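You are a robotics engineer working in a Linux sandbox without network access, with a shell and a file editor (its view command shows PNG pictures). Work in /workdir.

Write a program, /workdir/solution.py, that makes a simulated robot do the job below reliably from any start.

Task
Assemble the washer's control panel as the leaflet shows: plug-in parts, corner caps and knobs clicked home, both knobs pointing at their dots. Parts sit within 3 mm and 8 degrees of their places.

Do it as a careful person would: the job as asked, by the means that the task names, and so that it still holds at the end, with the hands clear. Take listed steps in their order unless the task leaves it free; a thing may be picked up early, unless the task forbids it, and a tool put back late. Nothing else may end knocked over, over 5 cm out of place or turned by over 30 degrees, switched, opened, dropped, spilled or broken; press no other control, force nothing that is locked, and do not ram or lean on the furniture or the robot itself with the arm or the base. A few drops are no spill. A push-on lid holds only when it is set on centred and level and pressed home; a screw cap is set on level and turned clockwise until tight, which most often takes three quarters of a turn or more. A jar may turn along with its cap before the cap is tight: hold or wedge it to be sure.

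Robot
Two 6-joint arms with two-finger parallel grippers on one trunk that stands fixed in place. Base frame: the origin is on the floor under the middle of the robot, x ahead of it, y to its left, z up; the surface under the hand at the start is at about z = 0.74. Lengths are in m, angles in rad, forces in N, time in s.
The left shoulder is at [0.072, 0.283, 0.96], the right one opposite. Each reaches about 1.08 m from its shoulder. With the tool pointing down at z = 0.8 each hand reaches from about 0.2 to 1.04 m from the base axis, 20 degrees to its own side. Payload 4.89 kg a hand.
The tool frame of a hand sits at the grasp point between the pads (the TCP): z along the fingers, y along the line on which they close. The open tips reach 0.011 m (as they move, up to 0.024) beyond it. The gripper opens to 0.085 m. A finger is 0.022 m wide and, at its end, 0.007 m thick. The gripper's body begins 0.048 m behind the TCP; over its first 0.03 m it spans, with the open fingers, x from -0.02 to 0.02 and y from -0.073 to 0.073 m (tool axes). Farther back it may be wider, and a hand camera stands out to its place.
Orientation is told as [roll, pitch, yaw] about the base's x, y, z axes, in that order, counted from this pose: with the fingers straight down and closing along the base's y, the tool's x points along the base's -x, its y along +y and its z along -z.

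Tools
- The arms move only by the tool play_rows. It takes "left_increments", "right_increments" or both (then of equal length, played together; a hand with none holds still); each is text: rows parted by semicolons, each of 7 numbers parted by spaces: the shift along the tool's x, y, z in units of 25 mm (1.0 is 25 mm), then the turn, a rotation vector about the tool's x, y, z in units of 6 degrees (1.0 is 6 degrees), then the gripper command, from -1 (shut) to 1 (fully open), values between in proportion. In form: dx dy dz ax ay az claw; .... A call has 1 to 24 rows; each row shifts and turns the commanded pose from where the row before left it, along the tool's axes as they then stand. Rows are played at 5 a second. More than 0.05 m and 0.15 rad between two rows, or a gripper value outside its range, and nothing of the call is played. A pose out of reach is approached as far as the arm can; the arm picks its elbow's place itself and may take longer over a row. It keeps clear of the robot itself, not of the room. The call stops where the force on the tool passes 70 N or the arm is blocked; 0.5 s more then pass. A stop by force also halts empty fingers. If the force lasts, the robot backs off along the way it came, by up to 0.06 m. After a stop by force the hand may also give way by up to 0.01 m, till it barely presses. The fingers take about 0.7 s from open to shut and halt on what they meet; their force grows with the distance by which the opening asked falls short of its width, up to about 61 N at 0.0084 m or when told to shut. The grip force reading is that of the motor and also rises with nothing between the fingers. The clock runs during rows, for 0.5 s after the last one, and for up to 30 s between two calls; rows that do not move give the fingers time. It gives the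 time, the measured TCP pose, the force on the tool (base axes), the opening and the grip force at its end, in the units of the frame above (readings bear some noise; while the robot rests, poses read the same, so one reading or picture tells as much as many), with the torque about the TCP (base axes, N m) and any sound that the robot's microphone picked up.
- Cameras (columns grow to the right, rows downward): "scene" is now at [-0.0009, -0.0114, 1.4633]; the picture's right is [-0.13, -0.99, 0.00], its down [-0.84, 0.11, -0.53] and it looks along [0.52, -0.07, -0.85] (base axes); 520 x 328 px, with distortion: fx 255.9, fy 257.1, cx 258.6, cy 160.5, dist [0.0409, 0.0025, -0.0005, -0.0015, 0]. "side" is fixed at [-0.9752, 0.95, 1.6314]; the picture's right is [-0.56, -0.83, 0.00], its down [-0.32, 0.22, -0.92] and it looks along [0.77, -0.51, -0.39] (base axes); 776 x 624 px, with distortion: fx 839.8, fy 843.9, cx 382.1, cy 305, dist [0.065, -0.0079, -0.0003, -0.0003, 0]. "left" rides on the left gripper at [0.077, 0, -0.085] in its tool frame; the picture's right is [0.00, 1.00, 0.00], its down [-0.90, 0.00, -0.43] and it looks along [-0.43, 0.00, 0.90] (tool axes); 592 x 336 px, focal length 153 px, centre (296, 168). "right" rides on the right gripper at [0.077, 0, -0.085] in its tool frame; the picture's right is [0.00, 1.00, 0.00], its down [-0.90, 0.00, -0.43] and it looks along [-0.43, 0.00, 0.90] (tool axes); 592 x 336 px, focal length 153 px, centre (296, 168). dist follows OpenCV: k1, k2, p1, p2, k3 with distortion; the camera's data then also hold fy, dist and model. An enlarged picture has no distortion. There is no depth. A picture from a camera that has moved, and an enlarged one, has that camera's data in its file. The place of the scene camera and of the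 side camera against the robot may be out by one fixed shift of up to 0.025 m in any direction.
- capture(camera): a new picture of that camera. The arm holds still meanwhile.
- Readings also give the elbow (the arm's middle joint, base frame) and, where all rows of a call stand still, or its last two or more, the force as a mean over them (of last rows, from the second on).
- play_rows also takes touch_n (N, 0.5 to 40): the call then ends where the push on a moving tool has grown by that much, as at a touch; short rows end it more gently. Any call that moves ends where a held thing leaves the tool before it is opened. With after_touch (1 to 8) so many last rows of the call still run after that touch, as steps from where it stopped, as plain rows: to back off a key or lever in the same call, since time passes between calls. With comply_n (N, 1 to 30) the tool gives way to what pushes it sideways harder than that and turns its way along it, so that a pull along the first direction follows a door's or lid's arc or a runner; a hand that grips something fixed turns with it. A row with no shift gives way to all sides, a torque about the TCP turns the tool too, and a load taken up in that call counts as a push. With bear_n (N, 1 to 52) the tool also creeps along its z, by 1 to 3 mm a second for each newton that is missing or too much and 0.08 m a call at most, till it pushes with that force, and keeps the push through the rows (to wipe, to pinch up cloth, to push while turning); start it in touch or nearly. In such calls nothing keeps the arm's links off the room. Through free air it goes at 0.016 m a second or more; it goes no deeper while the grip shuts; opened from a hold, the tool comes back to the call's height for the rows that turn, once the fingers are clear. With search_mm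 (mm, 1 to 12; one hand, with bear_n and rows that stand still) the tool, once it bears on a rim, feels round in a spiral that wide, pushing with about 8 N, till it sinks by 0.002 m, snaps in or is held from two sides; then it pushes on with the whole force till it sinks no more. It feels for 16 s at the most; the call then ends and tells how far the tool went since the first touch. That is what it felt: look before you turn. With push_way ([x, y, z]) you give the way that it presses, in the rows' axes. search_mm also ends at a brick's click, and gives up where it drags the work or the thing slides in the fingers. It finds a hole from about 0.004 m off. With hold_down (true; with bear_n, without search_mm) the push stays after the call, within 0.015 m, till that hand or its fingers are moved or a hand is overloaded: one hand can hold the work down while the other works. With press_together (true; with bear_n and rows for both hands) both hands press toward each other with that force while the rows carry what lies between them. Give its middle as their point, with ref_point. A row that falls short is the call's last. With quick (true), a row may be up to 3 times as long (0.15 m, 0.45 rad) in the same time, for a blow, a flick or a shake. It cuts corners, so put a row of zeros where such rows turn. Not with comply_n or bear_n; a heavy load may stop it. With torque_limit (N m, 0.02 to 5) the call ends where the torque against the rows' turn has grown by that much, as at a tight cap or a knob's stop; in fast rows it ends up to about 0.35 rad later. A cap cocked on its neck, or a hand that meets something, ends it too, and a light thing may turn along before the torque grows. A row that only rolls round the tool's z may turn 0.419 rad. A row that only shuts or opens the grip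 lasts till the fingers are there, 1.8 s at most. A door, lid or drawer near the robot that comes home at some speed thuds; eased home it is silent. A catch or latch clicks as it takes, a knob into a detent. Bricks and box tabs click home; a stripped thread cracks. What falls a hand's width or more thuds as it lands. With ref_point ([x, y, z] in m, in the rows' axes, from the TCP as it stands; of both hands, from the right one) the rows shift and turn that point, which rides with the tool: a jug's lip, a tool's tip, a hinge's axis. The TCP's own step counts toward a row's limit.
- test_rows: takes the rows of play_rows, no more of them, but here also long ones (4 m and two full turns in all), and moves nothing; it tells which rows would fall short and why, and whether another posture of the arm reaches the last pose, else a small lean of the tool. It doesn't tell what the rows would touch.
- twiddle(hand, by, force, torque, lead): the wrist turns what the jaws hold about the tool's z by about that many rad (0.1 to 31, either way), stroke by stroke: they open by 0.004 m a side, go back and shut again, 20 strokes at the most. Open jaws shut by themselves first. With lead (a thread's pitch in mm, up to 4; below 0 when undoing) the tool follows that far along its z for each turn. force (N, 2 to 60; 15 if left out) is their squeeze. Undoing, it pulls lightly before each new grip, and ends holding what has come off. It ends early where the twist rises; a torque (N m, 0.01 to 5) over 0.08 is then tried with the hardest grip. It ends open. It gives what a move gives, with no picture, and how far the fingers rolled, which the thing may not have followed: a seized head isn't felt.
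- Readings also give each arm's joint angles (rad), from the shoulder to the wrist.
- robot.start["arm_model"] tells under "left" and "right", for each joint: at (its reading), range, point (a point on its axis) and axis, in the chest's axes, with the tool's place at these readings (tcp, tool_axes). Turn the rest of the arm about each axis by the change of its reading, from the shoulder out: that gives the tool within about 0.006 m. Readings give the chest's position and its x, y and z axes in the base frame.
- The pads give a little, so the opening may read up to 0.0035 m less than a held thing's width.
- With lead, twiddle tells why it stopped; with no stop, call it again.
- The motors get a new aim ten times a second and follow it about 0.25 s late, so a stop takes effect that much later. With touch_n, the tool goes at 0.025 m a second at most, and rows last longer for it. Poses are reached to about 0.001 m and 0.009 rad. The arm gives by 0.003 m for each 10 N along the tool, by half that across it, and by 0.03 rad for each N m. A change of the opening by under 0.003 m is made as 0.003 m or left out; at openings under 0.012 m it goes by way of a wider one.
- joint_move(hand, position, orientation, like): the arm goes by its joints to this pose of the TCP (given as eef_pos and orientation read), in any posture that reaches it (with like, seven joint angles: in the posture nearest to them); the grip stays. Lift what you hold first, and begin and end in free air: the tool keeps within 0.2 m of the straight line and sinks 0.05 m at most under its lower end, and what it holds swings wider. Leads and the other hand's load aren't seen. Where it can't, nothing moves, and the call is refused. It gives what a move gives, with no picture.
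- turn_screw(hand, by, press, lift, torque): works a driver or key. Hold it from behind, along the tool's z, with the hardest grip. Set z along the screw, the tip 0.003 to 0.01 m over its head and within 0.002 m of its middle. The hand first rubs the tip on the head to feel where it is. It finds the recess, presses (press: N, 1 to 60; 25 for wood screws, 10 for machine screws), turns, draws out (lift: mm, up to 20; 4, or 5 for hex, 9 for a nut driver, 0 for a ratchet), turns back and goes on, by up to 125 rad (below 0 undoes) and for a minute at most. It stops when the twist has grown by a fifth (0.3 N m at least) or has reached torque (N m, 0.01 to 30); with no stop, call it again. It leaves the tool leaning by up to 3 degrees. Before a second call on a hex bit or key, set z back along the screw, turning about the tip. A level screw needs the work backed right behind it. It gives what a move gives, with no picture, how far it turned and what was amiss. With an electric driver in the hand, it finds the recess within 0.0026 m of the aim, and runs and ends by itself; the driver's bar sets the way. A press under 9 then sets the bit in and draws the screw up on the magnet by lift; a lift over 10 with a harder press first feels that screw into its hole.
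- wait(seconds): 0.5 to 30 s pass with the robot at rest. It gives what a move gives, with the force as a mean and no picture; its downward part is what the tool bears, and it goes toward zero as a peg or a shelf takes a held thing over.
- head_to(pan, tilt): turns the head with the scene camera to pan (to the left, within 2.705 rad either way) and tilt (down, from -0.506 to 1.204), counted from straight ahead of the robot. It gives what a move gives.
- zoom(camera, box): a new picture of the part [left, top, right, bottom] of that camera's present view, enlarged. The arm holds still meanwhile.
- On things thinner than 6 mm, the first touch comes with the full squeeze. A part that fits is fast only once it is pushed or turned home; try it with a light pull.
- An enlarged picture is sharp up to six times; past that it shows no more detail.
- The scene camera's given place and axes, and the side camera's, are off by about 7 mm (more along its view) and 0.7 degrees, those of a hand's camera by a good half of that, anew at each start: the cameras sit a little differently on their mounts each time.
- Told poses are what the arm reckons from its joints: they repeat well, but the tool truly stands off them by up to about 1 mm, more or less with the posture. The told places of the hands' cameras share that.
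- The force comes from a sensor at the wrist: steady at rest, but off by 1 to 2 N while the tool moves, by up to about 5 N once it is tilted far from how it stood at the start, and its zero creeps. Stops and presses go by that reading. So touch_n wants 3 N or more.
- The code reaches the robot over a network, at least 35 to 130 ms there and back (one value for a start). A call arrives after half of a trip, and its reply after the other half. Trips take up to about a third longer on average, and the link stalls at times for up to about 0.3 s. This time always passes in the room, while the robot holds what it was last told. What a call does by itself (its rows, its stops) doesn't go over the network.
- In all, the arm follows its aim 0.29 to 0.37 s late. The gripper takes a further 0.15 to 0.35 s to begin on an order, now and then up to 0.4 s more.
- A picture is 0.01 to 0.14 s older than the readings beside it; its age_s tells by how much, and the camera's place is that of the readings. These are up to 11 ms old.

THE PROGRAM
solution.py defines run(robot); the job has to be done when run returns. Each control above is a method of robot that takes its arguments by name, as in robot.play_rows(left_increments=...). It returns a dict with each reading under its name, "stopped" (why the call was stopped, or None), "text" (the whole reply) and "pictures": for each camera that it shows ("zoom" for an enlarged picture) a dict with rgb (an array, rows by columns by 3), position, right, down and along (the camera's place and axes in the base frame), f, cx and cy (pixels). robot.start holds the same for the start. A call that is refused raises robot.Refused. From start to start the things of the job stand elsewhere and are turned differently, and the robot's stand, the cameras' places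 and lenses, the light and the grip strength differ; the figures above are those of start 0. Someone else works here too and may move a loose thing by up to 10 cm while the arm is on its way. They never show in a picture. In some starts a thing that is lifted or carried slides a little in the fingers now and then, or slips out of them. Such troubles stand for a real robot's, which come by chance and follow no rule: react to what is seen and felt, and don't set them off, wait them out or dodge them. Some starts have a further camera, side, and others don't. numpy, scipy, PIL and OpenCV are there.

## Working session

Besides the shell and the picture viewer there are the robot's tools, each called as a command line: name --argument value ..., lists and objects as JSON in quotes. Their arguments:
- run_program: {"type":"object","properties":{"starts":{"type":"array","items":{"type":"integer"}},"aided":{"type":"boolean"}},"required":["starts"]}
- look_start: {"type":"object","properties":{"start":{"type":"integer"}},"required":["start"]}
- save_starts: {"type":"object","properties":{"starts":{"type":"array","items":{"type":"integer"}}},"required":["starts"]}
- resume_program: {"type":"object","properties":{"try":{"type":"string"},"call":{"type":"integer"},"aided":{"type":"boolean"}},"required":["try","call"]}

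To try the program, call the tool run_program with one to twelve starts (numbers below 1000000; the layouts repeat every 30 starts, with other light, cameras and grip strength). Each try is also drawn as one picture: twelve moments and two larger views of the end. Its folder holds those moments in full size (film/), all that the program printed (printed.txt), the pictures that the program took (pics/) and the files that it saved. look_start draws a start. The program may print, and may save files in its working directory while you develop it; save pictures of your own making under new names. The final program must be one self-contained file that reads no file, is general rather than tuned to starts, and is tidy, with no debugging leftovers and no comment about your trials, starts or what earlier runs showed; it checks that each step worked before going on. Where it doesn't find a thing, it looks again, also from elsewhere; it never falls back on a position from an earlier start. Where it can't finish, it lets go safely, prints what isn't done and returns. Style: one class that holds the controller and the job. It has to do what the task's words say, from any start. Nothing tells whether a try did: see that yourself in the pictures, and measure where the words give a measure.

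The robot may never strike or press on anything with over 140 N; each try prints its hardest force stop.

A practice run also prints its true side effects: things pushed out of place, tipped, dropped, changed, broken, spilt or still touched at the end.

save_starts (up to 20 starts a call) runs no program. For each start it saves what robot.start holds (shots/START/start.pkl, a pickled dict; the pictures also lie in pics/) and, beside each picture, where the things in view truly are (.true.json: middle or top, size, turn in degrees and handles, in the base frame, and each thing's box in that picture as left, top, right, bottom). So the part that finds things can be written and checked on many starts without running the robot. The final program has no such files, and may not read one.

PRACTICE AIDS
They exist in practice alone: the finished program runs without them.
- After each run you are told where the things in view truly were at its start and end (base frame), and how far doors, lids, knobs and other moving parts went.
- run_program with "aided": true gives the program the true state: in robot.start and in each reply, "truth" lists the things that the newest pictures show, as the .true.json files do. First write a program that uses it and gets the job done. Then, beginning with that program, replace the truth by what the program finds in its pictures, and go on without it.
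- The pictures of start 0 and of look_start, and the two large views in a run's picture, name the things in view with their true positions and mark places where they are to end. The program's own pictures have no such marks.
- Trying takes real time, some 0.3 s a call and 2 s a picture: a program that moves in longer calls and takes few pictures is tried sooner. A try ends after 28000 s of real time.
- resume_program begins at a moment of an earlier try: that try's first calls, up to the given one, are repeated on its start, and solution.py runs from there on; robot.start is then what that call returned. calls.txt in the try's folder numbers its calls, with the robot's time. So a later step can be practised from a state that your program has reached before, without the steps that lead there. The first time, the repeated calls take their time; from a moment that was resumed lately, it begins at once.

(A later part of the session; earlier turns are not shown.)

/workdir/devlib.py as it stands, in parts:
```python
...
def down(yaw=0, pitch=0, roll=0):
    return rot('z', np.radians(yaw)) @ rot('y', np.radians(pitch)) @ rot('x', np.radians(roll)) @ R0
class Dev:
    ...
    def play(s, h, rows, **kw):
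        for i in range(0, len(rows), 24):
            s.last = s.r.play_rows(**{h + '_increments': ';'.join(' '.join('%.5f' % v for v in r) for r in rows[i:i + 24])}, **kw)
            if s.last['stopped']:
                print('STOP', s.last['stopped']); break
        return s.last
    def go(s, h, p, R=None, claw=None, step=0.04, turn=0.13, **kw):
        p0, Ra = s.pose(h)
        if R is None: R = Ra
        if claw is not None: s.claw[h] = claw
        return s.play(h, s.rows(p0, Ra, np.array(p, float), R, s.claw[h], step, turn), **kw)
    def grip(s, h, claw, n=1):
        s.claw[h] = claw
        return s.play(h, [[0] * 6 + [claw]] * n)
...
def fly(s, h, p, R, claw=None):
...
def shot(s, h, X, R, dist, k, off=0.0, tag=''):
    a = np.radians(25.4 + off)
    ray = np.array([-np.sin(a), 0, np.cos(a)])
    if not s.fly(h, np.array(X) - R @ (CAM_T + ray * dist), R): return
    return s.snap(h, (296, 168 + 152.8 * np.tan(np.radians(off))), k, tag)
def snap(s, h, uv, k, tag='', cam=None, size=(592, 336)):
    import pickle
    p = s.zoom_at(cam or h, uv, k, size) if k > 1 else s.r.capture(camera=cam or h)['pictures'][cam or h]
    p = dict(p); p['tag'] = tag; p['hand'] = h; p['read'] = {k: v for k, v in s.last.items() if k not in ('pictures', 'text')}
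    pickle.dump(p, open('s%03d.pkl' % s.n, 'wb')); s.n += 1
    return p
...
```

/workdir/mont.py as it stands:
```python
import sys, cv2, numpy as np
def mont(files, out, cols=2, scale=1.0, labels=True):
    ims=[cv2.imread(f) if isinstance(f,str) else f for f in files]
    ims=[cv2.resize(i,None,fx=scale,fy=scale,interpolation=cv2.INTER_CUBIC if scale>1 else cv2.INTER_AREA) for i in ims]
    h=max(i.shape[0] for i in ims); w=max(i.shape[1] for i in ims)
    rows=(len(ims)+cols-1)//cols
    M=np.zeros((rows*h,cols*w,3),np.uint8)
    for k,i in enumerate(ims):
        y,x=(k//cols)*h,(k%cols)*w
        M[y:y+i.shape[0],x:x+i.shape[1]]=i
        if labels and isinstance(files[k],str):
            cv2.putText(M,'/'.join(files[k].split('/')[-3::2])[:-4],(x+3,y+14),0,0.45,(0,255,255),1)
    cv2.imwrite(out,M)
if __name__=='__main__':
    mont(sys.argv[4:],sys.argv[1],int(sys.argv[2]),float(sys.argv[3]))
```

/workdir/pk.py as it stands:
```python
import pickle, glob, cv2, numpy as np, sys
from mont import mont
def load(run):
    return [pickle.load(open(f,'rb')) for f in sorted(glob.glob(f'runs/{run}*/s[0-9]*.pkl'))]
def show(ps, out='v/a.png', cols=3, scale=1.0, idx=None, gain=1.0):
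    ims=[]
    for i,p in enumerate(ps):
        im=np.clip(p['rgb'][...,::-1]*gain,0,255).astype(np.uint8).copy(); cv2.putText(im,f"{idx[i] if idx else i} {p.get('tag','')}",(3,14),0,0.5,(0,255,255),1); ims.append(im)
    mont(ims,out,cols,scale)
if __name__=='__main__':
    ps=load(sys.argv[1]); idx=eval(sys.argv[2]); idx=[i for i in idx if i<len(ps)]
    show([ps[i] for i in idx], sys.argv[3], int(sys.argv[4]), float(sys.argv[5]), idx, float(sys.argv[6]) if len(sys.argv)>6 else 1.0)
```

```bash
cd /workdir; mkdir -p src; cat > src/p1_shapes.py <<'EOF'
from types import SimpleNamespace as Bag

import cv2
import numpy as np
from scipy.spatial.transform import Rotation

MM = 1e-3
UP = np.array([0.0, 0.0, 1.0])
TABLE_Z = 0.74

# ---------------------------------------------------------------- poses (4 x 4 matrices)


def pose(at=(0, 0, 0), turn=(0, 0, 0)):
    T = np.eye(4)
    T[:3, :3] = cv2.Rodrigues(np.array(turn, float))[0]
    T[:3, 3] = at
    return T


def shift(x=0.0, y=0.0, z=0.0):
    return pose((x, y, z))


def spin(axis, degrees):
    return pose(turn=np.eye(3)["xyz".index(axis)] * np.radians(degrees))


def inverse(T):
    return np.linalg.inv(T)


def apply(T, points):
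    return np.asarray(points) @ T[:3, :3].T + T[:3, 3]


def turn_of(T):
    return Rotation.from_matrix(T[:3, :3]).as_rotvec()


def nudged(T, step):
    """T shifted by step[:3] and turned about its own origin by step[3:], both in the outer frame's axes."""
    out = pose(turn=step[3:]) @ T
    out[:3, 3] = T[:3, 3] + step[:3]
    return out


def unit(v):
    return v / (np.linalg.norm(v, axis=-1, keepdims=True) + 1e-12)


# ---------------------------------------------------------------- solids (sizes given in mm)

PAINT = {
    "table": (105, 72, 45), "cream": (185, 165, 100), "pcb": (35, 85, 42), "black": (38, 36, 33),
    "slate": (60, 57, 54), "yellow": (195, 155, 30), "orange": (200, 95, 28), "blue": (42, 78, 145),
    "red": (165, 35, 28), "green": (35, 115, 45), "white": (195, 188, 168), "grey": (112, 110, 104),
    "steel": (135, 130, 118), "navy": (58, 62, 98), "violet": (50, 55, 110), "finger": (36, 32, 28),
}


def solid(lower, upper, paint, holes=(), smooth=False):
    """A convex solid between two like polygons, less the solids in holes."""
    lower, upper = lower * MM, upper * MM
    sides = unit(np.cross(np.roll(lower, -1, 0) - lower, upper - lower))
    normals = np.vstack([sides, -UP, UP])
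    offsets = np.r_[(sides * lower).sum(1), -lower[0, 2], upper[0, 2]]
    corners = np.vstack([lower, upper])
    middle = corners.mean(0)
    return Bag(lower=lower, upper=upper, normals=normals, offsets=offsets, middle=middle, holes=holes, smooth=smooth,
               radius=np.linalg.norm(corners - middle, axis=1).max(), colour=np.array(PAINT[paint], float))


def block(x, y, z0, z1, size, paint, top=None, holes=()):
    square = np.array([[-1, -1], [1, -1], [1, 1], [-1, 1]]) / 2
    rings = [np.c_[square * s + (x, y), np.full(4, z)] for s, z in ((size, z0), (top or size, z1))]
    return solid(*rings, paint, holes)


def rod(x, y, z0, z1, width, paint, top=None, holes=()):
    angles = np.arange(24) * np.pi / 12
    circle = np.c_[np.cos(angles), np.sin(angles)] * 0.503
    rings = [np.c_[circle * w + (x, y), np.full(24, z)] for w, z in ((width, z0), (top or width, z1))]
    return solid(*rings, paint, holes, smooth=True)
EOF
cat > src/p3_vision.py <<'EOF'

# ---------------------------------------------------------------- predicting what a camera sees


def project(view, points, camera=None):
    camera = view.camera if camera is None else camera
    local = (points - camera[:3, 3]) @ camera[:3, :3]
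    return local[..., :2] / np.maximum(local[..., 2:], 1e-3) * view.f + view.centre


def rays(view, pixels):
    pixels = np.asarray(pixels, float)
    return unit(np.concatenate([(pixels - view.centre) / view.f, np.ones(pixels.shape[:-1] + (1,))], -1)
                @ view.camera[:3, :3].T)


def on_plane(view, pixels, z):
    way, eye = rays(view, pixels), view.camera[:3, 3]
    return eye + way * ((z - eye[2]) / np.minimum(way[..., 2:], -1e-3))


def in_frame(view, pixels, margin=3):
    return ((pixels >= margin) & (pixels <= view.size - 1 - margin)).all(-1)


def span(body, eye, ways):
    """Where rays enter and leave a convex solid, and through which faces."""
    rate = ways @ body.normals.T
    rate[np.abs(rate) < 1e-9] = 1e-9
    reach = (body.offsets - body.normals @ eye) / rate
    entries, exits = np.where(rate < 0, reach, -np.inf), np.where(rate > 0, reach, np.inf)
    return entries.max(1), exits.min(1), entries.argmax(1), exits.argmin(1)


def cast(scene, eye, ways):
    """Distance, shaded colour and index in scene (-1: the table) of what each ray meets first."""
    depth = np.where(ways[:, 2] < -1e-3, (TABLE_Z - 0.5 * MM - eye[2]) / np.minimum(ways[:, 2], -1e-3), 9.0)
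    colour = np.tile(np.array(PAINT["table"], float), (len(ways), 1))
    owner = np.full(len(ways), -1)
    for index, (model, T) in enumerate(scene):
        start, local = apply(inverse(T), eye), ways @ T[:3, :3]
        for body in model:
            to_middle = body.middle - start
            near = np.flatnonzero(to_middle @ to_middle - (local @ to_middle) ** 2 < body.radius ** 2)
            if not len(near):
                continue
            enter, leave, face, _ = span(body, start, local[near])
            normal = body.normals[face]
            for hole in body.holes:
                first, last, _, wall = span(hole, start, local[near])
                within = (first <= enter + 1e-6) & (enter < last)
                enter = np.where(within, last + 2e-6, enter)
                normal[within] = -hole.normals[wall[within]]
            hit = (enter < leave) & (enter > 0) & (enter < depth[near])
            depth[near[hit]], owner[near[hit]] = enter[hit], index
            colour[near[hit]] = body.colour * (0.6 + 0.4 * (normal[hit] @ T[2, :3]))[:, None]
    return depth, colour, owner


def segments(body, eye):
    """The creases of a solid and, if it is round, the two lines of its outline."""
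    facing = body.normals[:-2] @ eye > body.offsets[:-2]
    upright = facing != np.roll(facing, 1) if body.smooth else np.ones(len(facing), bool)
    return (np.vstack([body.lower, body.upper, body.lower[upright]]),
            np.vstack([np.roll(body.lower, -1, 0), np.roll(body.upper, -1, 0), body.upper[upright]]))


def tones(rgb):
    """Colours as two hue values and a weak brightness value, so that shadows count for little."""
    mix = np.array([[0.71, -0.71, 0.0], [0.41, 0.41, -0.82], [0.2, 0.2, 0.2]], np.float32)
    return np.log(np.asarray(rgb, np.float32) + 10.0) @ mix.T


def outline(view, model, T, others=(), spacing=5.0):
    """Points on the model's visible edges, each with its direction in the picture and the contrast expected."""
    eye = view.camera[:3, 3]
    local_eye = apply(inverse(T), eye)
    lines = [segments(b, local_eye) for body in model for b in (body, *body.holes)]
    a, b = np.vstack([line[0] for line in lines]), np.vstack([line[1] for line in lines])
    run = project(view, apply(T, b)) - project(view, apply(T, a))
    length = np.minimum(np.linalg.norm(run, axis=1), 1500.0)
    ends = np.cumsum(length)
    marks = np.arange(spacing / 2, ends[-1], spacing)
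    k = np.searchsorted(ends, marks)
    points = b[k] + (a[k] - b[k]) * ((ends[k] - marks) / length[k])[:, None]
    pixels = project(view, apply(T, points))
    keep = in_frame(view, pixels)
    points, pixels, normals = points[keep], pixels[keep], unit(run[k[keep]])[:, ::-1] * (1, -1)
    depth, colour, owner = (x.reshape(3, len(points), *x.shape[1:]) for x in cast(
        [(model, T), *others], eye, rays(view, np.vstack([pixels, pixels - 1.5 * normals, pixels + 1.5 * normals]))))
    contrast = tones(colour[2]) - tones(colour[1])
    strength = np.linalg.norm(contrast, axis=1)
    distance = np.linalg.norm(apply(T, points) - eye, axis=1)
    keep = (depth[0] > distance - 0.4 * MM) & (strength > 0.1) & (owner == 0).any(0)
    keep &= ~((owner > 0) & (depth < distance - 3 * MM)).any(0)
    return Bag(view=view, points=points[keep], normals=normals[keep], contrast=unit(contrast[keep]),
               strength=strength[keep])


# ---------------------------------------------------------------- fitting models to pictures


def sample(image, pixels):
    pixels = np.asarray(pixels, np.float32)
    flat = pixels.reshape(-1, 2)
    rows = np.vstack([flat, np.zeros((-len(flat) % 256 + 256, 2), np.float32)]).reshape(-1, 256, 2)
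    values = cv2.remap(image, rows, None, cv2.INTER_LINEAR, borderMode=cv2.BORDER_REPLICATE)
    return values.reshape(-1, *image.shape[2:])[:len(flat)].reshape(*pixels.shape[:-1], *image.shape[2:])


def match(edges, T, reach):
    """Find each predicted edge point in the picture, within reach pixels across the edge."""
    view, steps = edges.view, np.arange(-reach - 3, reach + 4)
    pixels = project(view, apply(T, edges.points))
    across = pixels[:, None] + steps[:, None] * edges.normals[:, None]
    along = 1.5 * edges.normals[:, None, ::-1] * (1, -1)
    profile = sum(sample(view.smooth, across + side * along) for side in (-1, 0, 1)) / 3
    toned = tones(profile)
    score = np.einsum("nkc,nc->nk", toned[:, 4:] - toned[:, :-4], edges.contrast)[:, 1:-1]
    slope = np.linalg.norm(profile[:, 2:] - profile[:, :-2], axis=2)[:, 1:-1]
    before, peak, after = slope[:, :-2], slope[:, 1:-1], slope[:, 2:]
    score = np.where((peak >= before) & (peak > after), score / np.minimum(edges.strength, 0.6)[:, None], 0.0)
    best = (np.minimum(score, 0.8) * (1 - 0.4 * (steps[3:-3] / reach) ** 2)).argmax(1)
    rows = np.arange(len(best))
    before, peak, after = before[rows, best], peak[rows, best], after[rows, best]
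    offset = steps[3:-3][best] + np.clip((after - before) / (4 * peak - 2 * before - 2 * after + 1e-6), -0.5, 0.5)
    edges.found = pixels + offset[:, None] * edges.normals
    edges.weight = np.clip((score[rows, best] - 0.1) / 0.3, 0.0, 1.0)
    return edges


def misses(edges, T, camera=None):
    return ((project(edges.view, apply(T, edges.points), camera) - edges.found) * edges.normals).sum(1)


def solve(residuals, weight, leeway, scale):
    """Robust least squares from zero; leeway is how far each unknown is expected to be from it."""
    leeway = np.asarray(leeway, float)
    x, free = np.zeros(len(leeway)), np.flatnonzero(leeway > 0)
    for _ in range(2):
        r = residuals(x)
        J = np.array([(residuals(x + 1e-5 * np.eye(len(x))[i]) - r) / 1e-5 for i in free]).T
        step = np.zeros(len(free))
        for _ in range(6):
            w = weight / (1 + ((r + J @ step) / scale) ** 2) ** 2
            step = -np.linalg.solve(J.T @ (J * w[:, None]) + np.diag(leeway[free] ** -2),
                                    J.T @ (w * r) + x[free] * leeway[free] ** -2)
        x[free] += step
    return x


FLAT = (0.01, 0.01, 0, 0, 0, 0.2)


def fit(views, model, T, others=(), leeway=FLAT, reaches=(8, 4, 3), axes=np.eye(3)):
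    """Settle the model on its edges; gives its pose, the share of the edges that agree and their number."""
    def moved(x):
        return nudged(T, np.r_[axes @ x[:3], axes @ x[3:]])

    share, count = 0.0, 0
    for reach in reaches:
        sets = [match(e, T, reach) for e in (outline(v, model, T, others) for v in views) if len(e.points)]
        count = sum(len(e.points) for e in sets)
        if count < 12:
            return Bag(pose=T, share=0.0, count=count)
        weight = np.concatenate([e.weight for e in sets])
        T = moved(solve(lambda x: np.concatenate([misses(e, moved(x)) for e in sets]), weight, leeway, reach / 2))
        share = np.mean((np.abs(np.concatenate([misses(e, T) for e in sets])) < 1.3) * weight)
    return Bag(pose=T, share=share, count=count)


def sweep(view, model, poses, others=(), radius=0.01):
    """Slide the model over the table round each of the poses; gives (score, pose) for each, the best first."""
    pixel = np.linalg.norm(poses[0][:3, 3] - view.camera[:3, 3]) / view.f
    step = max(2.0 * pixel, radius / 12)
    toned = tones(cv2.GaussianBlur(view.rgb, (0, 0), 0.6 * step / pixel))
    slopes = [cv2.Sobel(toned, cv2.CV_32F, *order) * (0.3 * step / pixel) for order in ((1, 0), (0, 1))]
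    line = np.arange(-np.ceil(radius / step), np.ceil(radius / step) + 1) * step
    grid = np.array([(x, y, 0.0) for x in line for y in line])
    results = []
    for T in poses:
        edges = outline(view, model, T, others, spacing=6.0)
        if len(edges.points) < 10:
            results.append((0.0, T))
            continue
        some = slice(None, None, len(edges.points) // 250 + 1)
        pixels = project(view, apply(T, edges.points[some]) + grid[:, None])
        score = sum((sample(slope, pixels) * edges.contrast[some]).sum(2) * edges.normals[some, i]
                    for i, slope in enumerate(slopes))
        score = (np.clip(score / np.minimum(edges.strength[some], 0.6), -0.3, 1.0) * in_frame(view, pixels, 0)).mean(1)
        results.append((score.max(), shift(*grid[score.argmax()]) @ T))
    return sorted(results, key=lambda result: -result[0])
EOF
cat > dv.py <<'EOF'
# offline helpers
import sys, pickle, glob
exec(open('/workdir/src/p1_shapes.py').read())
import os
if os.path.exists('/workdir/src/p2_models.py'): exec(open('/workdir/src/p2_models.py').read())
exec(open('/workdir/src/p3_vision.py').read())
from pk import load, show
from mont import mont
def mkview(p, mount=np.zeros(6), gain=1.0):
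    C=np.eye(4); C[:3,:3]=Rotation.from_matrix(np.array([p['right'],p['down'],p['along']]).T).as_matrix(); C[:3,3]=p['position']
    rgb=p['rgb'].astype(np.float32)*np.float32(gain)
    return Bag(told=C,camera=C@pose(mount[:3],mount[3:6]),f=p['f'],centre=np.array([p['cx'],p['cy']])-0.5,rgb=rgb,smooth=cv2.GaussianBlur(rgb,(0,0),0.8),size=np.array(rgb.shape[1::-1]))
def draw(view, items, k=2, gain=1.3):
    im=cv2.resize(np.clip(view.rgb[...,::-1]*gain,0,255).astype(np.uint8),None,fx=k,fy=k,interpolation=cv2.INTER_CUBIC)
    for model,T,others in items:
        e=outline(view,model,T,others,4.0)
        if not len(e.points): continue
        match(e,T,3); ok=(np.abs(misses(e,T))<1.3)&(e.weight>0.5)
        for p,o in zip(project(view,apply(T,e.points)),ok):
            cv2.circle(im,tuple(np.int32(((p+0.5)*k-0.5)*16)),14,(0,255,0) if o else (255,0,255),-1,cv2.LINE_AA,4)
    return im
EOF
cat > geo.py <<'EOF'
from dv import *
from scipy.optimize import least_squares
def fitgeo(build, G, views, T, he, fixed=(), iters=(8,5,4,3,3), fit_he=True, others=(), perview=True):
    """G: dict of named dims. Sample points follow the solids through bilinear weights."""
    names=[k for k in G if k not in fixed]
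    def allb(m): return [b for body in m for b in (body,*body.holes)]
    def verts(m): return np.vstack([np.vstack([b.lower,b.upper]) for b in allb(m)])
    dv=np.zeros((len(views),3))
    for reach in iters:
        m=build(G); V0=verts(m)
        dV=[]
        for n in names:
            g=dict(G); g[n]+=0.01; dV.append((verts(build(g))-V0)/0.01)
        dV=np.array(dV)
        I=[];J=[];o=0
        for b in allb(m):
            K=len(b.lower); r=np.arange(K)
            I+=[o+r,o+K+r,o+r]; J+=[o+(r+1)%K,o+K+(r+1)%K,o+K+r]; o+=2*K
        I=np.concatenate(I);J=np.concatenate(J); A=V0[I];B=V0[J]
        sets=[]
        for i,v in enumerate(views):
            v.camera=shift(*dv[i])@v.told@pose(he[:3],he[3:6]); e=outline(v,m,T,others,4.0)
            if len(e.points)<5: continue
            match(e,T,reach); e.i=i
            t=np.clip(np.einsum('nkc,kc->nk',e.points[:,None]-A,B-A)/((B-A)**2).sum(1),0,1)
            d=np.linalg.norm(A+t[...,None]*(B-A)-e.points[:,None],axis=2); k=d.argmin(1); t=t[np.arange(len(k)),k]
            e.dP=dV[:,I[k]]*(1-t)[:,None]+dV[:,J[k]]*t[:,None]; e.P0=e.points.copy(); sets.append(e)
        n=len(names)
        def res(x):
            out=[]
            for e in sets:
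                e.points=e.P0+np.einsum('g,gnc->nc',x[:n],e.dP); h=he+x[n+6:n+12]
                out.append(misses(e,nudged(T,x[n:n+6]),shift(*(dv[e.i]+x[n+12+3*e.i:n+15+3*e.i]))@e.view.told@pose(h[:3],h[3:])))
            return np.concatenate(out)
        w=np.concatenate([e.weight for e in sets])
        lee=np.r_[np.full(n,1.0),0.01,0.01,0.002 if fit_he else 0,0.01*fit_he,0.01*fit_he,0.1,np.array([.003]*3+[.005]*3)*fit_he,np.full(3*len(views),1e-5 if perview else 0)]
        x=solve(res,w,lee,reach/2.5); r=res(x)
        G=dict(G); 
        for i,k in enumerate(names): G[k]+=x[i]
        T=nudged(T,x[n:n+6]); he=he+x[n+6:n+12]; dv+=x[n+12:].reshape(-1,3)
        print(reach,len(r),'share',np.mean((abs(r)<1.3)*w).round(3),'med',np.median(abs(r[w>0.5])).round(3))
    for i,v in enumerate(views): v.camera=shift(*dv[i])@v.told@pose(he[:3],he[3:6])
    print({k:round(float(v),2) for k,v in G.items()}); print(np.round(T[:3,3],4),np.degrees(turn_of(T)).round(2),np.round(he*1000,2))
    return G,T,he
EOF
cat > geo1.py <<'EOF'
from geo import *
ps=load('005'); he=np.load('he0.npy')[:6]
views=[mkview(p,he) for p in ps[7:25]]
G=dict(L=300,W=104,wall=3,hz=15,pl=288,pw=92,pz=12,floor=8,px=135,py=38,pd=16,pz1=40,pind=7.5,pz2=53,pz3=57,pint=4,sz=18,sw=2,
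 rx=80,ry=-3,rl=27,rw=16,ox=62,oy=24,ol=25,ow=22,dx=0,dy=28,dl=59,dw=29,bx=-62,by=24,bl=25,bw=22,yx=-122,yy=-6,yl=22,yw=25,zx=122,zy=-6,zd=23,zw=2,sf=12.3,
 pitch=36,swy=-30,swl=12,swz=17.5,std=6.5,stz=29,stz2=32,stt=4,kx=100,ky=22,kl=14,kz=23,kd=10,kz1=41,sd=6,sz1=51,sz2=54,st=3,c1=42,c2=30,c3=-40,cy=-5,cd=7,cz=21)
def build(g):
    g=Bag(**g)
    m=[block(0,0,0,g.hz,(g.L,g.W),'cream',holes=[block(0,0,g.floor,g.hz,(g.L-2*g.wall,g.W-2*g.wall),'cream')]),block(0,0,g.floor,g.pz,(g.pl,g.pw),'pcb')]
    for sx in(-1,1):
        for sy in(-1,1):
            x,y=sx*g.px,sy*g.py
            m+=[rod(x,y,g.pz,g.pz1,g.pd,'cream'),rod(x,y,g.pz1,g.pz2,g.pind,'cream'),rod(x,y,g.pz2,g.pz3,g.pind,'cream',g.pint)]
        x,y=sx*g.kx,g.ky
        m+=[block(x,y,g.pz,g.kz,(g.kl,g.kl),'steel'),rod(x,y,g.kz,g.kz1,g.kd,'grey'),rod(x,y,g.kz1,g.sz1,g.sd,'steel'),rod(x,y,g.sz1,g.sz2,g.sd,'steel',g.st)]
    for x,y,l,w,c in((g.rx,g.ry,g.rl,g.rw,'red'),(g.ox,g.oy,g.ol,g.ow,'orange'),(g.dx,g.dy,g.dl,g.dw,'black'),(g.bx,g.by,g.bl,g.bw,'blue'),(g.yx,g.yy,g.yl,g.yw,'yellow')):
        m+=[block(x,y,g.pz,g.sz,(l,w),c,holes=[block(x,y,g.pz,g.sz,(l-2*g.sw,w-2*g.sw),c)]),block(x,y,g.pz,g.pz+0.2,(l-2*g.sw,w-2*g.sw),'slate')]
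    m+=[rod(g.zx,g.zy,g.pz,g.sz,g.zd,'grey',holes=[rod(g.zx,g.zy,g.pz,g.sz,g.zd-2*g.zw,'grey')])]
    for i,c in enumerate(['red']+['white']*4+['green']):
        x=(i-2.5)*g.pitch
        m+=[block(x,g.swy,g.pz,g.swz,(g.swl,g.swl),'black'),rod(x,g.swy,g.swz,g.stz,g.std,c),rod(x,g.swy,g.stz,g.stz2,g.std,c,g.stt)]
    for x in(g.c1,g.c2,g.c3): m+=[rod(x,g.cy,g.pz,g.cz,g.cd,'violet')]
    return m
T=shift(0.504,-0.045,0.74)@spin('z',-91)
import time; t=time.time()
s=sweep(views[1],build(G),[T@spin('z',a) for a in(-1,-.5,0,.5,1)],radius=0.005); print(s[0][0],time.time()-t); T=s[0][1]
t=time.time();f=fit(views[:4],build(G),T);print(f,time.time()-t)
G,T,he=fitgeo(build,G,views,f.pose,he,fixed=('pz',))
pickle.dump((G,T,he),open('geo1.pkl','wb'))
m=build(G)
mont([draw(views[i],[(m,T,())],1.6) for i in(0,3,5,12,14,17)],'v/a.png',2)
EOF
time python3 geo1.py
```

```text
0.5981119554950601 0.12299942970275879
namespace(pose=array([[-0.01381041,  0.99990463,  0.        ,  0.50332585],
       [-0.99990463, -0.01381041,  0.        , -0.04424247],
       [ 0.        ,  0.        ,  1.        ,  0.74      ],
       [ 0.        ,  0.        ,  0.        ,  1.        ]]), share=np.float32(0.5367302), count=7503) 0.20138907432556152
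8 39392 share 0.701 med 0.341
5 39489 share 0.777 med 0.223
4 42098 share 0.785 med 0.181
3 41753 share 0.793 med 0.165
3 41635 share 0.798 med 0.161
{'L': 300.04, 'W': 103.92, 'wall': 2.95, 'hz': 16.63, 'pl': 294.92, 'pw': 85.9, 'pz': 12.0, 'floor': 11.97, 'px': 136.02, 'py': 38.02, 'pd': 15.03, 'pz1': 39.74, 'pind': 7.61, 'pz2': 54.31, 'pz3': 56.77, 'pint': 4.45, 'sz': 18.54, 'sw': 1.97, 'rx': 80.01, 'ry': -4.0, 'rl': 26.97, 'rw': 15.93, 'ox': 61.99, 'oy': 24.01, 'ol': 24.96, 'ow': 21.93, 'dx': -0.02, 'dy': 28.0, 'dl': 58.89, 'dw': 28.98, 'bx': -62.0, 'by': 23.99, 'bl': 24.94, 'bw': 21.9, 'yx': -122.02, 'yy': -6.01, 'yl': 21.94, 'yw': 24.95, 'zx': 121.93, 'zy': -5.98, 'zd': 23.53, 'zw': 2.38, 'sf': 12.3, 'pitch': 36.0, 'swy': -30.06, 'swl': 11.83, 'swz': 17.54, 'std': 5.96, 'stz': 30.88, 'stz2': 32.78, 'stt': 3.67, 'kx': 100.02, 'ky': 22.07, 'kl': 15.67, 'kz': 23.1, 'kd': 10.96, 'kz1': 43.92, 'sd': 6.41, 'sz1': 51.69, 'sz2': 55.2, 'st': 4.01, 'c1': 41.98, 'c2': 29.98, 'c3': -40.0, 'cy': -5.03, 'cd': 7.56, 'cz': 20.34}
[ 0.5031 -0.0443  0.7403] [-6.000e-02  9.000e-02 -9.081e+01] [-1.12 -0.88 -0.32 -9.2  -3.16 -0.6 ]
real	0m53.021s
user	0m48.491s
sys	0m6.860s
```

View /workdir/v/a.png

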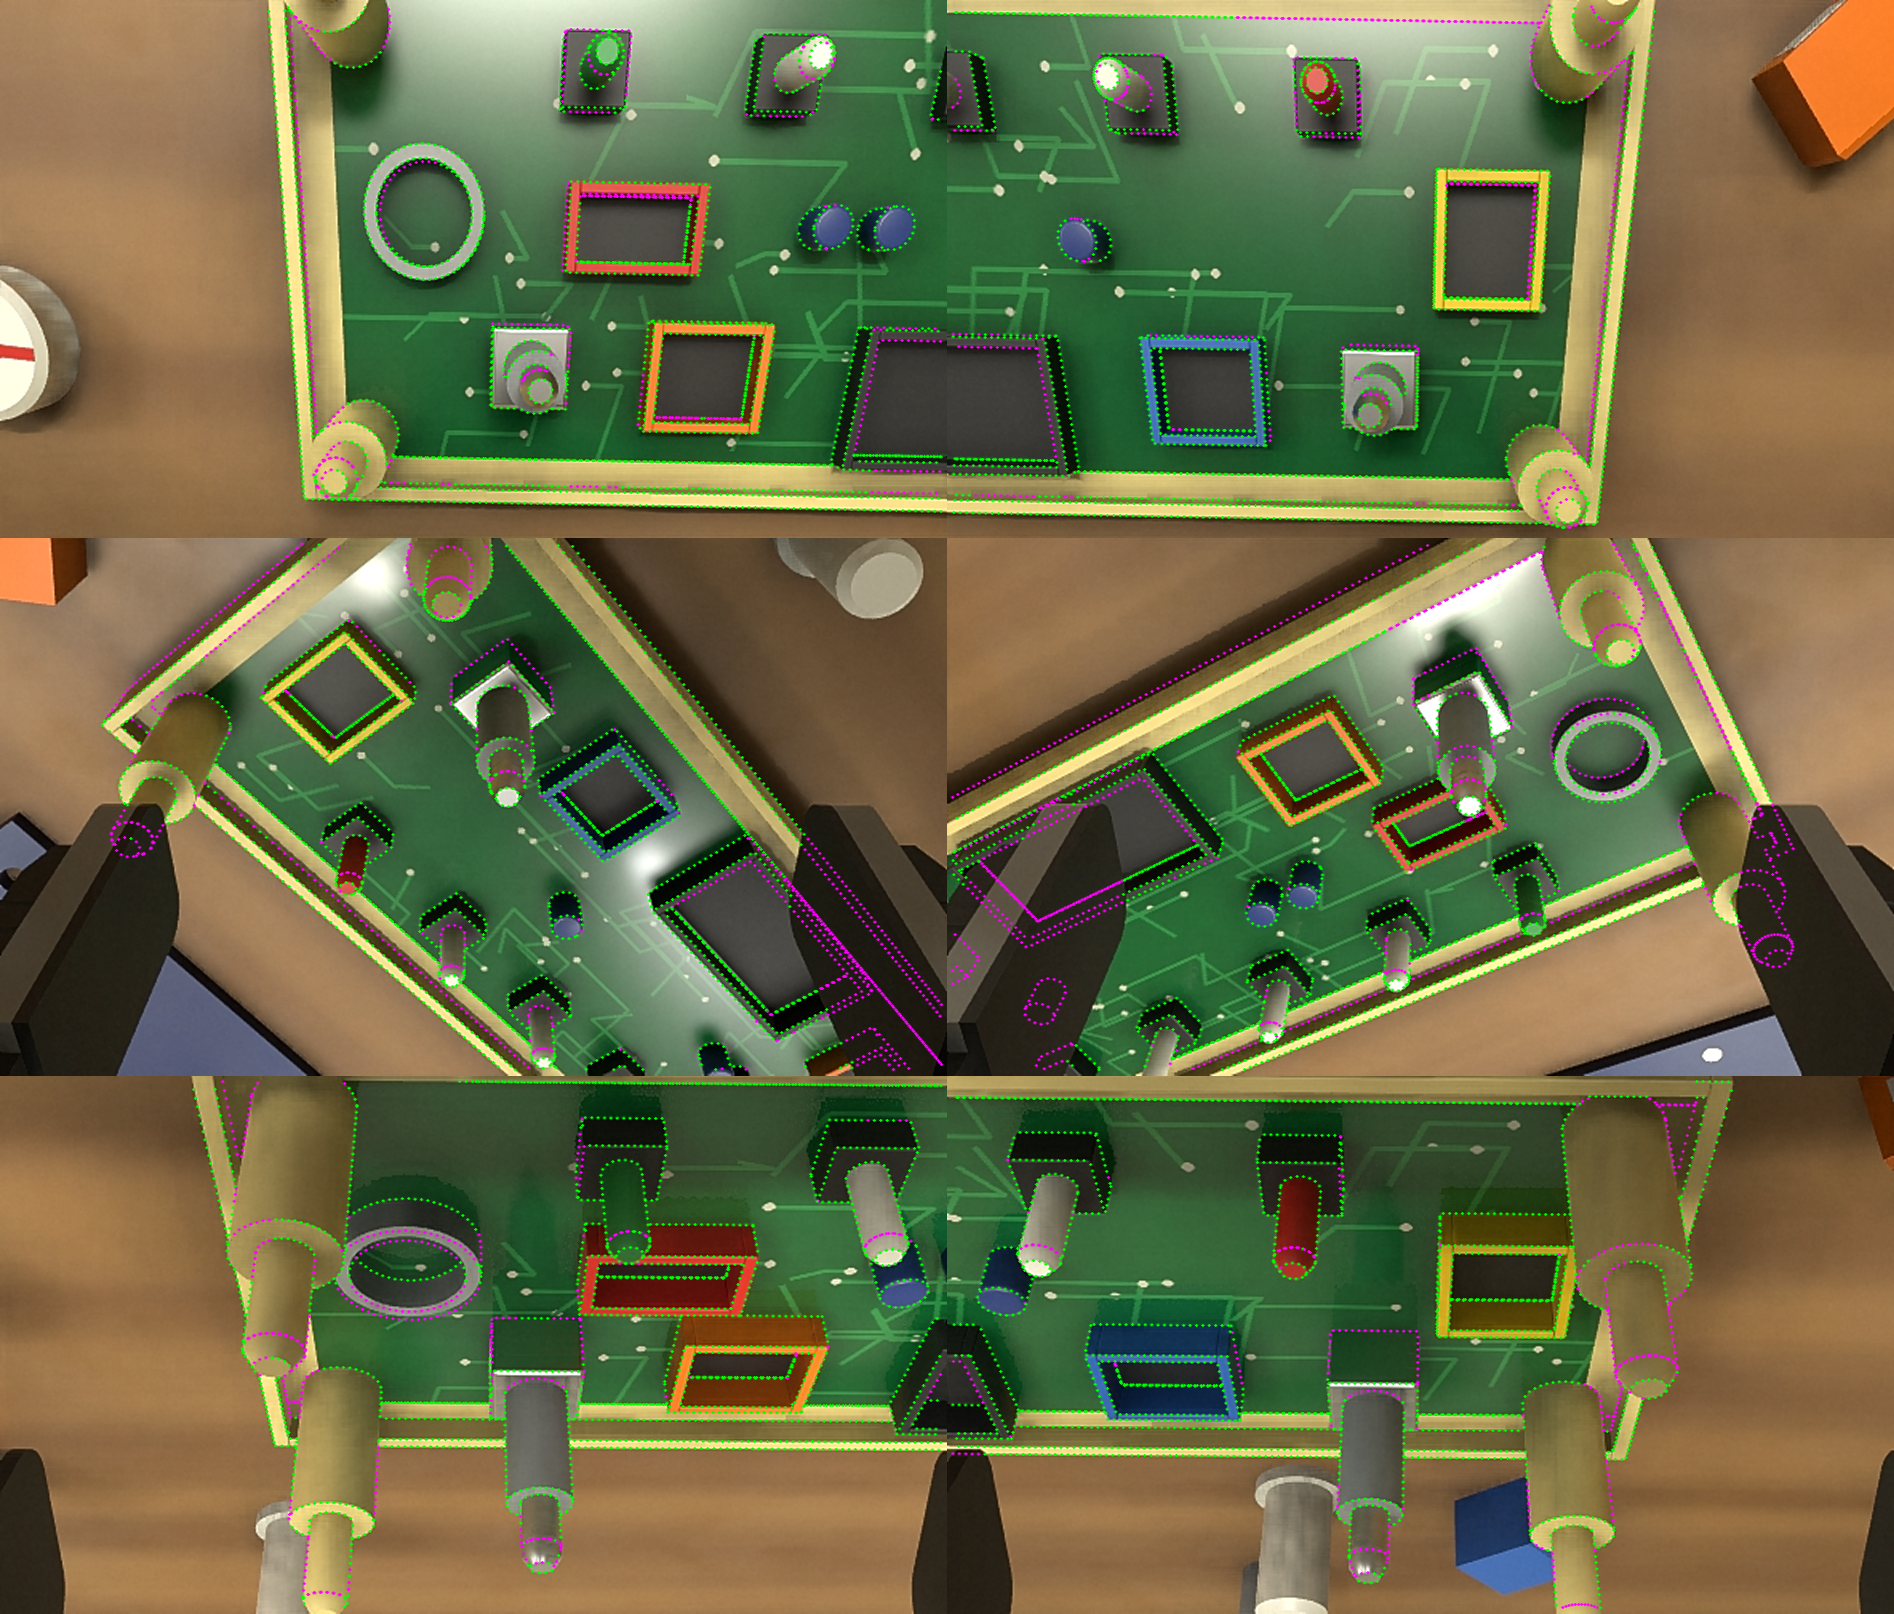

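```bash
cd /workdir; cat > geo2.py <<'EOF'
from geo import *
ps=load('005'); he=pickle.load(open('geo1.pkl','rb'))[2]
views=[mkview(p,he) for p in ps[25:30]]
G=dict(L=300,W=104,t=3,px=136,py=38,pd=9,pitch=36,by=-30,bd=18,kx=100,ky=22,kd=13,wy=28,wl=56,ww=26,hy=0,hl=90,hw=12,hz=18,hl2=87,hw2=9,hz2=20,dy=44,dd=5)
def build(g):
    g=Bag(**g)
    holes=[rod(sx*g.px,sy*g.py,0,g.t,g.pd,'navy') for sx in(-1,1) for sy in(-1,1)]+[rod((i-2.5)*g.pitch,g.by,0,g.t,g.bd,'navy') for i in range(6)]+[rod(s*g.kx,g.ky,0,g.t,g.kd,'navy') for s in(-1,1)]+[block(0,g.wy,0,g.t,(g.wl,g.ww),'navy')]
    return [block(0,0,0,g.t,(g.L,g.W),'navy',holes=holes),block(0,g.hy,g.t,g.hz,(g.hl,g.hw),'cream'),block(0,g.hy,g.hz,g.hz2,(g.hl,g.hw),'cream',(g.hl2,g.hw2))]+[rod(s*g.kx,g.dy,g.t,g.t+0.1,g.dd,'white') for s in(-1,1)]
T=shift(0.341,-0.045,0.74)@spin('z',-95)
s=sweep(views[3],build(G),[T@spin('z',a) for a in(-1,-.5,0,.5,1)],radius=0.005); T=s[0][1]
G,T,he=fitgeo(build,G,views,T,he,iters=(14,14,10,8,5,3,3),fit_he=False)
m=build(G)
mont([draw(views[i],[(m,T,())],1.6) for i in(0,1,2,3)],'v/a.png',2)
EOF
time python3 geo2.py
cat > ex3.py <<'EOF'
def run(robot):
    d = Dev(robot); h = 'right'
    d.fly('left', [0.4, 0.45, 1.05], down(0))
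    np.set_printoptions(precision=2, suppress=True, linewidth=150)
    for X in ([0.5435, -0.2685, 0.748], [0.594, -0.268, 0.756], [0.427, -0.331, 0.756], [0.578, -0.373, 0.756]):
        for yaw, pitch in ((-100, 0), (0, -25), (100, 0)):
            d.shot(h, X, down(yaw, pitch), 0.2, 6, 5, 'part')
    # fingers
    d.fly(h, [0.35, -0.4, 0.86], down(0))
    for c in (1, 0.5, 0.27, -0.25, -0.53, -0.75, -1):
        d.grip(h, c, 4); print(c, d.last['right_grip_width'], d.last['right_grasp_force'])
        d.snap(h, (296, 212), 2.6 if c > 0 else 4, 'fing')
    # touch the table
    for c in (-1, -0.53, 0.27, 1):
        d.fly(h, [0.35, -0.4, 0.775], down(0), c); d.grip(h, c, 4)
        r = d.go(h, [0.35, -0.4, 0.745], step=0.002, touch_n=3)
        print(c, r['stopped'], r['right_eef_pos'], r['right_contact_force'], r['right_grip_width'], r['clock'])
        if c == -1: print(r['text'][:300])
        r = robot.wait(seconds=1); print('   ', r['right_eef_pos'], r['right_contact_force']); d.last = r
    # positioning
    d.fly(h, [0.4, -0.3, 0.85], down(30))
    def err(p, R):
        pp, RR = d.pose(h); return np.r_[(pp - p) * 1000, Rot.from_matrix(RR @ R.T).as_rotvec() * 1000]
    for p, R in (([0.45, -0.15, 0.85], down(70)), ([0.35, -0.35, 0.85], down(-20))):
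        d.fly(h, p, R); print('fly', err(p, R))
        d.grip(h, 1); print('still', err(p, R))
        d.last = robot.wait(seconds=2); print('wait', err(p, R))
        for i in range(3):
            d.go(h, p, R); print('fix', err(p, R))
        for i in range(4):
            d.play(h, [[0.008, 0, 0, 0, 0, 0, 1]]); print('0.2mm', err(p, R))
    d.fly(h, [0.4, -0.45, 1.0], down(0))
    h = 'left'
    B = np.array([0.504, -0.045, 0.755])
    for yaw in (-130, -70, 0, 70):
        d.shot(h, B + [0, 0.05, 0], down(yaw), 0.22, 3.6, 0, 'bobl')
    d.shot(h, B + [0, 0.05, 0], down(-60, -25), 0.22, 3.6, 5, 'bobl')
    for X in ([0.61, 0.086, 0.748], [0.294, 0.195, 0.748], [0.642, 0.261, 0.745], [0.582, 0.216, 0.752], [0.673, 0.228, 0.749], [0.495, 0.195, 0.748]):
        for yaw, pitch in ((-130, 0), (-40, -15), (50, -15), (140, 0)):
            d.shot(h, X, down(yaw, pitch), 0.21, 6, 5, 'part')
EOF
cat devlib.py ex3.py > solution.py
```

```text
14 4587 share 0.893 med 0.216
14 4592 share 0.928 med 0.177
10 4822 share 0.939 med 0.167
8 5006 share 0.942 med 0.159
5 5056 share 0.942 med 0.146
3 5047 share 0.941 med 0.141
3 5052 share 0.94 med 0.14
{'L': 300.28, 'W': 104.14, 't': 4.01, 'px': 136.11, 'py': 38.01, 'pd': 8.96, 'pitch': 36.03, 'by': -30.04, 'bd': 18.4, 'kx': 100.13, 'ky': 21.99, 'kd': 13.5, 'wy': 28.05, 'wl': 57.0, 'ww': 26.92, 'hy': 0.03, 'hl': 89.16, 'hw': 11.78, 'hz': 18.24, 'hl2': 89.33, 'hw2': 11.81, 'hz2': 18.23, 'dy': 44.58, 'dd': 5.6}
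[ 0.3402 -0.0445  0.74  ] [ -0.   -0.  -94.5] [-1.12 -0.88 -0.32 -9.2  -3.16 -0.6 ]
real	0m3.565s
user	0m4.635s
sys	0m0.151s
```

View /workdir/v/a.png

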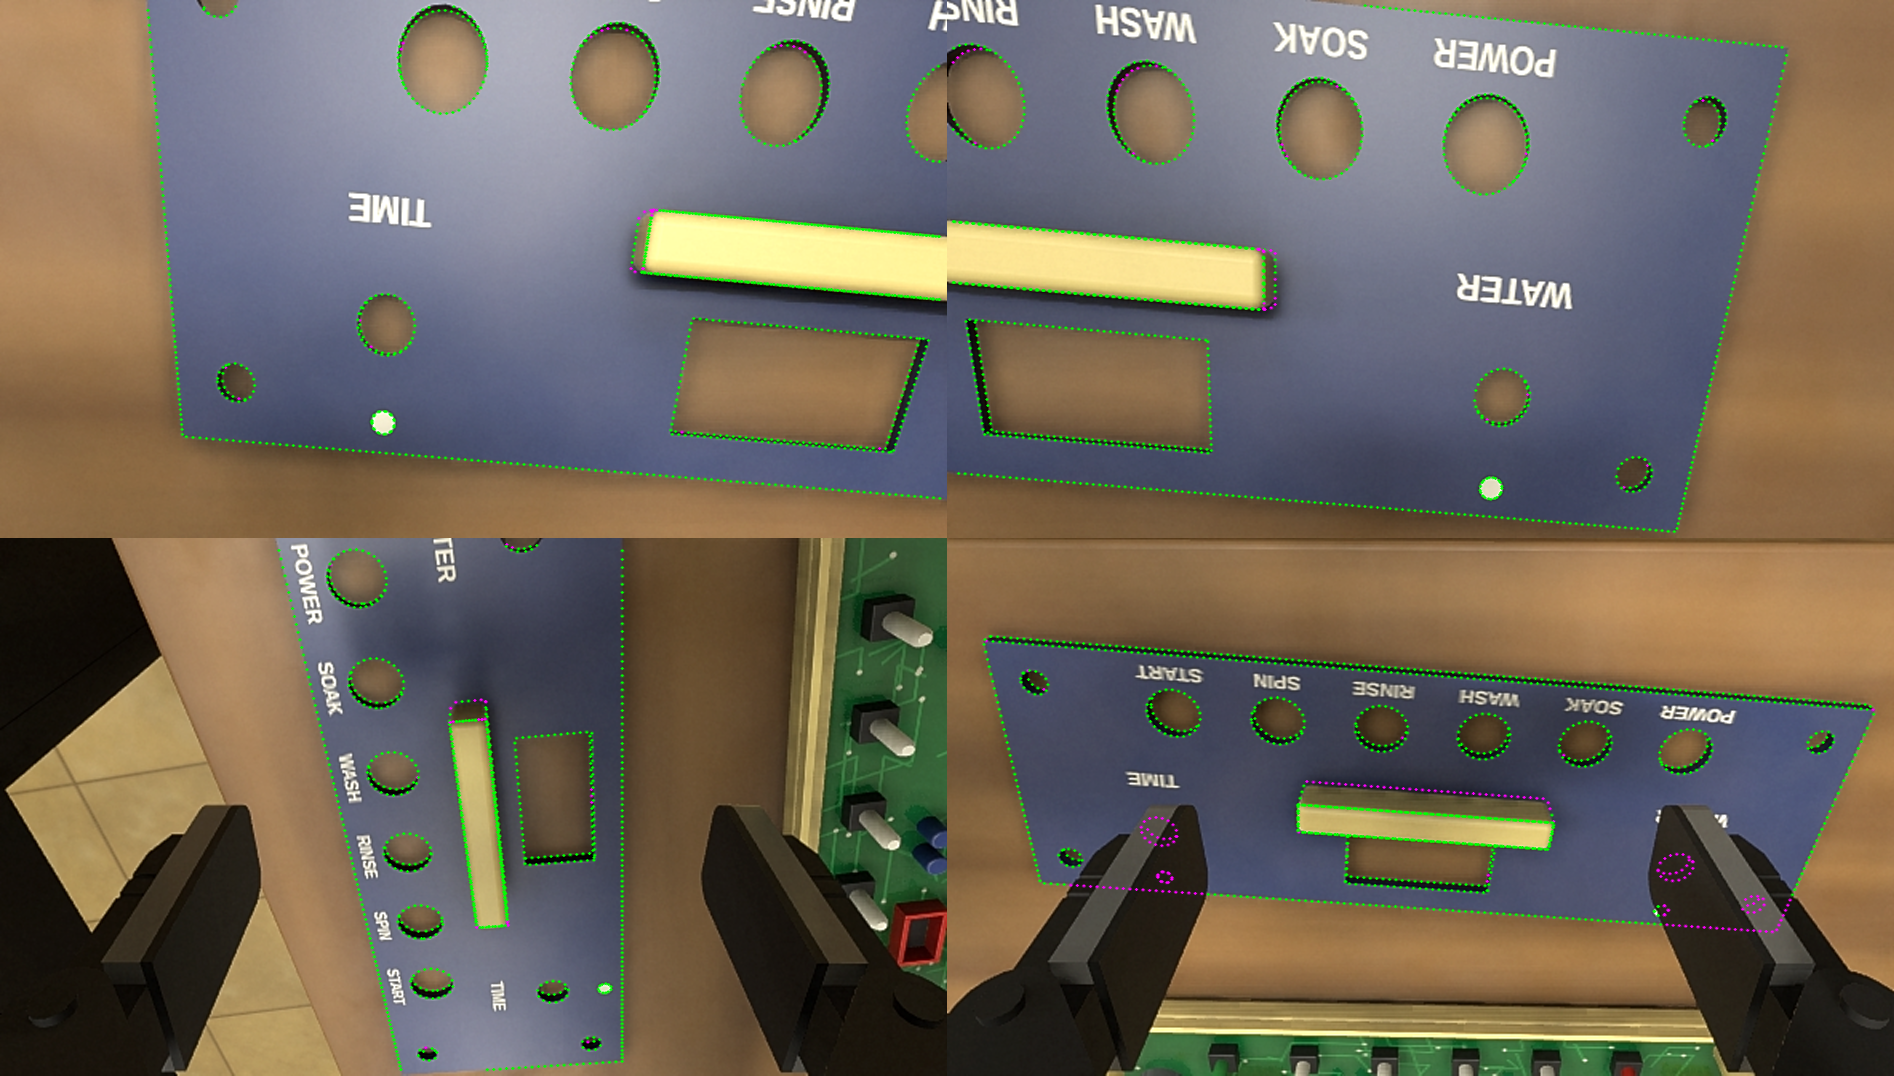

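run_program --starts '[0]'

```text
start 0: the program ran to its end; ended at 353 s after 160 calls; force stops 0; side effects: none; picture: runs/006_start0/film.png
truly, at the start (base frame, m): control board middle [0.504, -0.045, 0.768], turned -91.0 degrees; power button middle [0.594, -0.268, 0.756], turned -103.0 degrees; programme button middle [0.602, 0.034, 0.756], turned -78.0 degrees; programme button middle [0.578, -0.373, 0.756], turned -45.0 degrees; programme button middle [0.62, -0.2, 0.756], turned -17.0 degrees; programme button middle [0.527, -0.422, 0.756], turned 124.0 degrees; start button middle [0.427, -0.331, 0.756], turned -76.0 degrees; panel fascia middle [0.341, -0.045, 0.75], turned -95.0 degrees; motor relay middle [0.61, 0.086, 0.748], turned 37.0 degrees; pump relay middle [0.471, 0.145, 0.748], turned -48.0 degrees; valve relay middle [0.294, 0.195, 0.748], turned -111.0 degrees; fuse carrier middle [0.582, 0.283, 0.745], turned -140.0 degrees; display module middle [0.582, 0.216, 0.752], turned 115.0 degrees; round buzzer middle [0.673, 0.228, 0.749], turned -39.0 degrees; corner cap middle [0.651, 0.023, 0.748], turned 37.0 degrees; corner cap middle [0.495, 0.195, 0.748], turned 87.0 degrees
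truly, at the end (base frame, m): control board middle [0.504, -0.045, 0.768], turned -91.0 degrees; power button middle [0.594, -0.268, 0.756], turned -103.0 degrees; programme button middle [0.602, 0.034, 0.756], turned -78.0 degrees; programme button middle [0.578, -0.373, 0.756], turned -45.0 degrees; programme button middle [0.62, -0.2, 0.756], turned -17.0 degrees; programme button middle [0.527, -0.422, 0.756], turned 124.0 degrees; start button middle [0.427, -0.331, 0.756], turned -76.0 degrees; panel fascia middle [0.341, -0.045, 0.75], turned -95.0 degrees; motor relay middle [0.61, 0.086, 0.748], turned 37.0 degrees; pump relay middle [0.471, 0.145, 0.748], turned -48.0 degrees; valve relay middle [0.294, 0.195, 0.748], turned -111.0 degrees; fuse carrier middle [0.582, 0.283, 0.745], turned -140.0 degrees; display module middle [0.582, 0.216, 0.752], turned 115.0 degrees; round buzzer middle [0.673, 0.228, 0.749], turned -39.0 degrees; corner cap middle [0.651, 0.023, 0.748], turned 37.0 degrees; corner cap middle [0.495, 0.195, 0.748], turned 87.0 degrees
0.002]
left_contact_force: [-0.2, 0.3, 0.0]
left_torque: [-0.06, 0.0, 0.02]
left_grip_width: 0.0852
left_grasp_force: 0.2
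left_joint angles: [-0.492, -0.422, 0.0, 2.136, 1.714, 1.571, -0.494]
left_elbow: [-0.09, 0.3311, 1
    [0.3509, -0.4001, 0.764] [-0.1, 0.4, 0.2]
STOP stopped in row 8 (right hand): the force on the tool changed by as much as was asked; the commanded pose now lies on the row's line, as far along as the tool got
-0.53 stopped in row 8 (right hand): the force on the tool changed by as much as was asked; the commanded pose now lies on the row's line, as far along as the tool got [0.3498, -0.3998, 0.7643] [-0.5, 0.6, 1.2] 0.02 116.3
    [0.3498, -0.3999, 0.7643] [-0.2, 0.5, -0.3]
STOP stopped in row 9 (right hand): the force on the tool changed by as much as was asked; the commanded pose now lies on the row's line, as far along as the tool got
0.27 stopped in row 9 (right hand): the force on the tool changed by as much as was asked; the commanded pose now lies on the row's line, as far along as the tool got [0.3503, -0.4002, 0.7605] [0.2, 0.2, 1.0] 0.054 123.1
    [0.3502, -0.4003, 0.7605] [-0.1, 0.2, 0.5]
STOP stopped in row 14 (right hand): the force on the tool changed by as much as was asked; the commanded pose now lies on the row's line, as far along as the tool got
1 stopped in row 14 (right hand): the force on the tool changed by as much as was asked; the commanded pose now lies on the row's line, as far along as the tool got [0.35, -0.4004, 0.7511] [0.3, 0.1, 0.8] 0.0848 131.0
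    [0.35, -0.4004, 0.7512] [0.0, -0.1, 0.8]
fly [ 0.9  -0.4   0.6   1.88 -0.69 -1.73]
still [ 0.9  -0.5   0.6   1.88 -0.69 -1.73]
wait [ 0.9  -0.5   0.6   1.88 -0.69 -1.73]
fix [-0.3  -0.3   0.5   1.88 -0.69 -1.73]
fix [-0.2  -0.2  -0.6   1.88 -0.69 -1.73]
fix [ 0.1   0.9  -0.1  -7.26  0.49  7.28]
0.2mm [ 0.1   0.9  -0.1  -7.26  0.49  7.28]
0.2mm [ 0.1   0.9  -0.1  -7.26  0.49  7.28]
0.2mm [-0.2  -0.4  -0.2  -7.26  0.49  7.28]
0.2mm [-0.2  -0.4  -0.2  -7.26  0.49  7.28]
fly [-0.9   0.9   0.4   1.28  0.59 -4.93]
still [-0.8   1.    0.4   2.57  1.19 -3.94]
wait [-0.8   1.    0.4   2.57  1.19 -3.94]
fix [ 0.1  -0.2   0.4   2.57  1.19 -3.94]
fix [-0.1  -0.1  -0.5  -6.58  2.38  5.07]
fix [ 0.   -0.3   0.3   2.57  1.19 -2.94]
0.2mm [ 0.1  -0.3   0.3   2.57  1.19 -2.94]
0.2mm [ 0.1  -0.3   0.3   2.57  1.19 -2.94]
0.2mm [ 0.   -0.3   0.3   2.57  1.19 -2.94]
0.2mm [-1.2   0.2   0.4   2.57  1.19 -2.94]
unreachable [0.25 0.23 0.83] [ 0.11 -0.49  2.89  2.62  1.43 -0.57]
```

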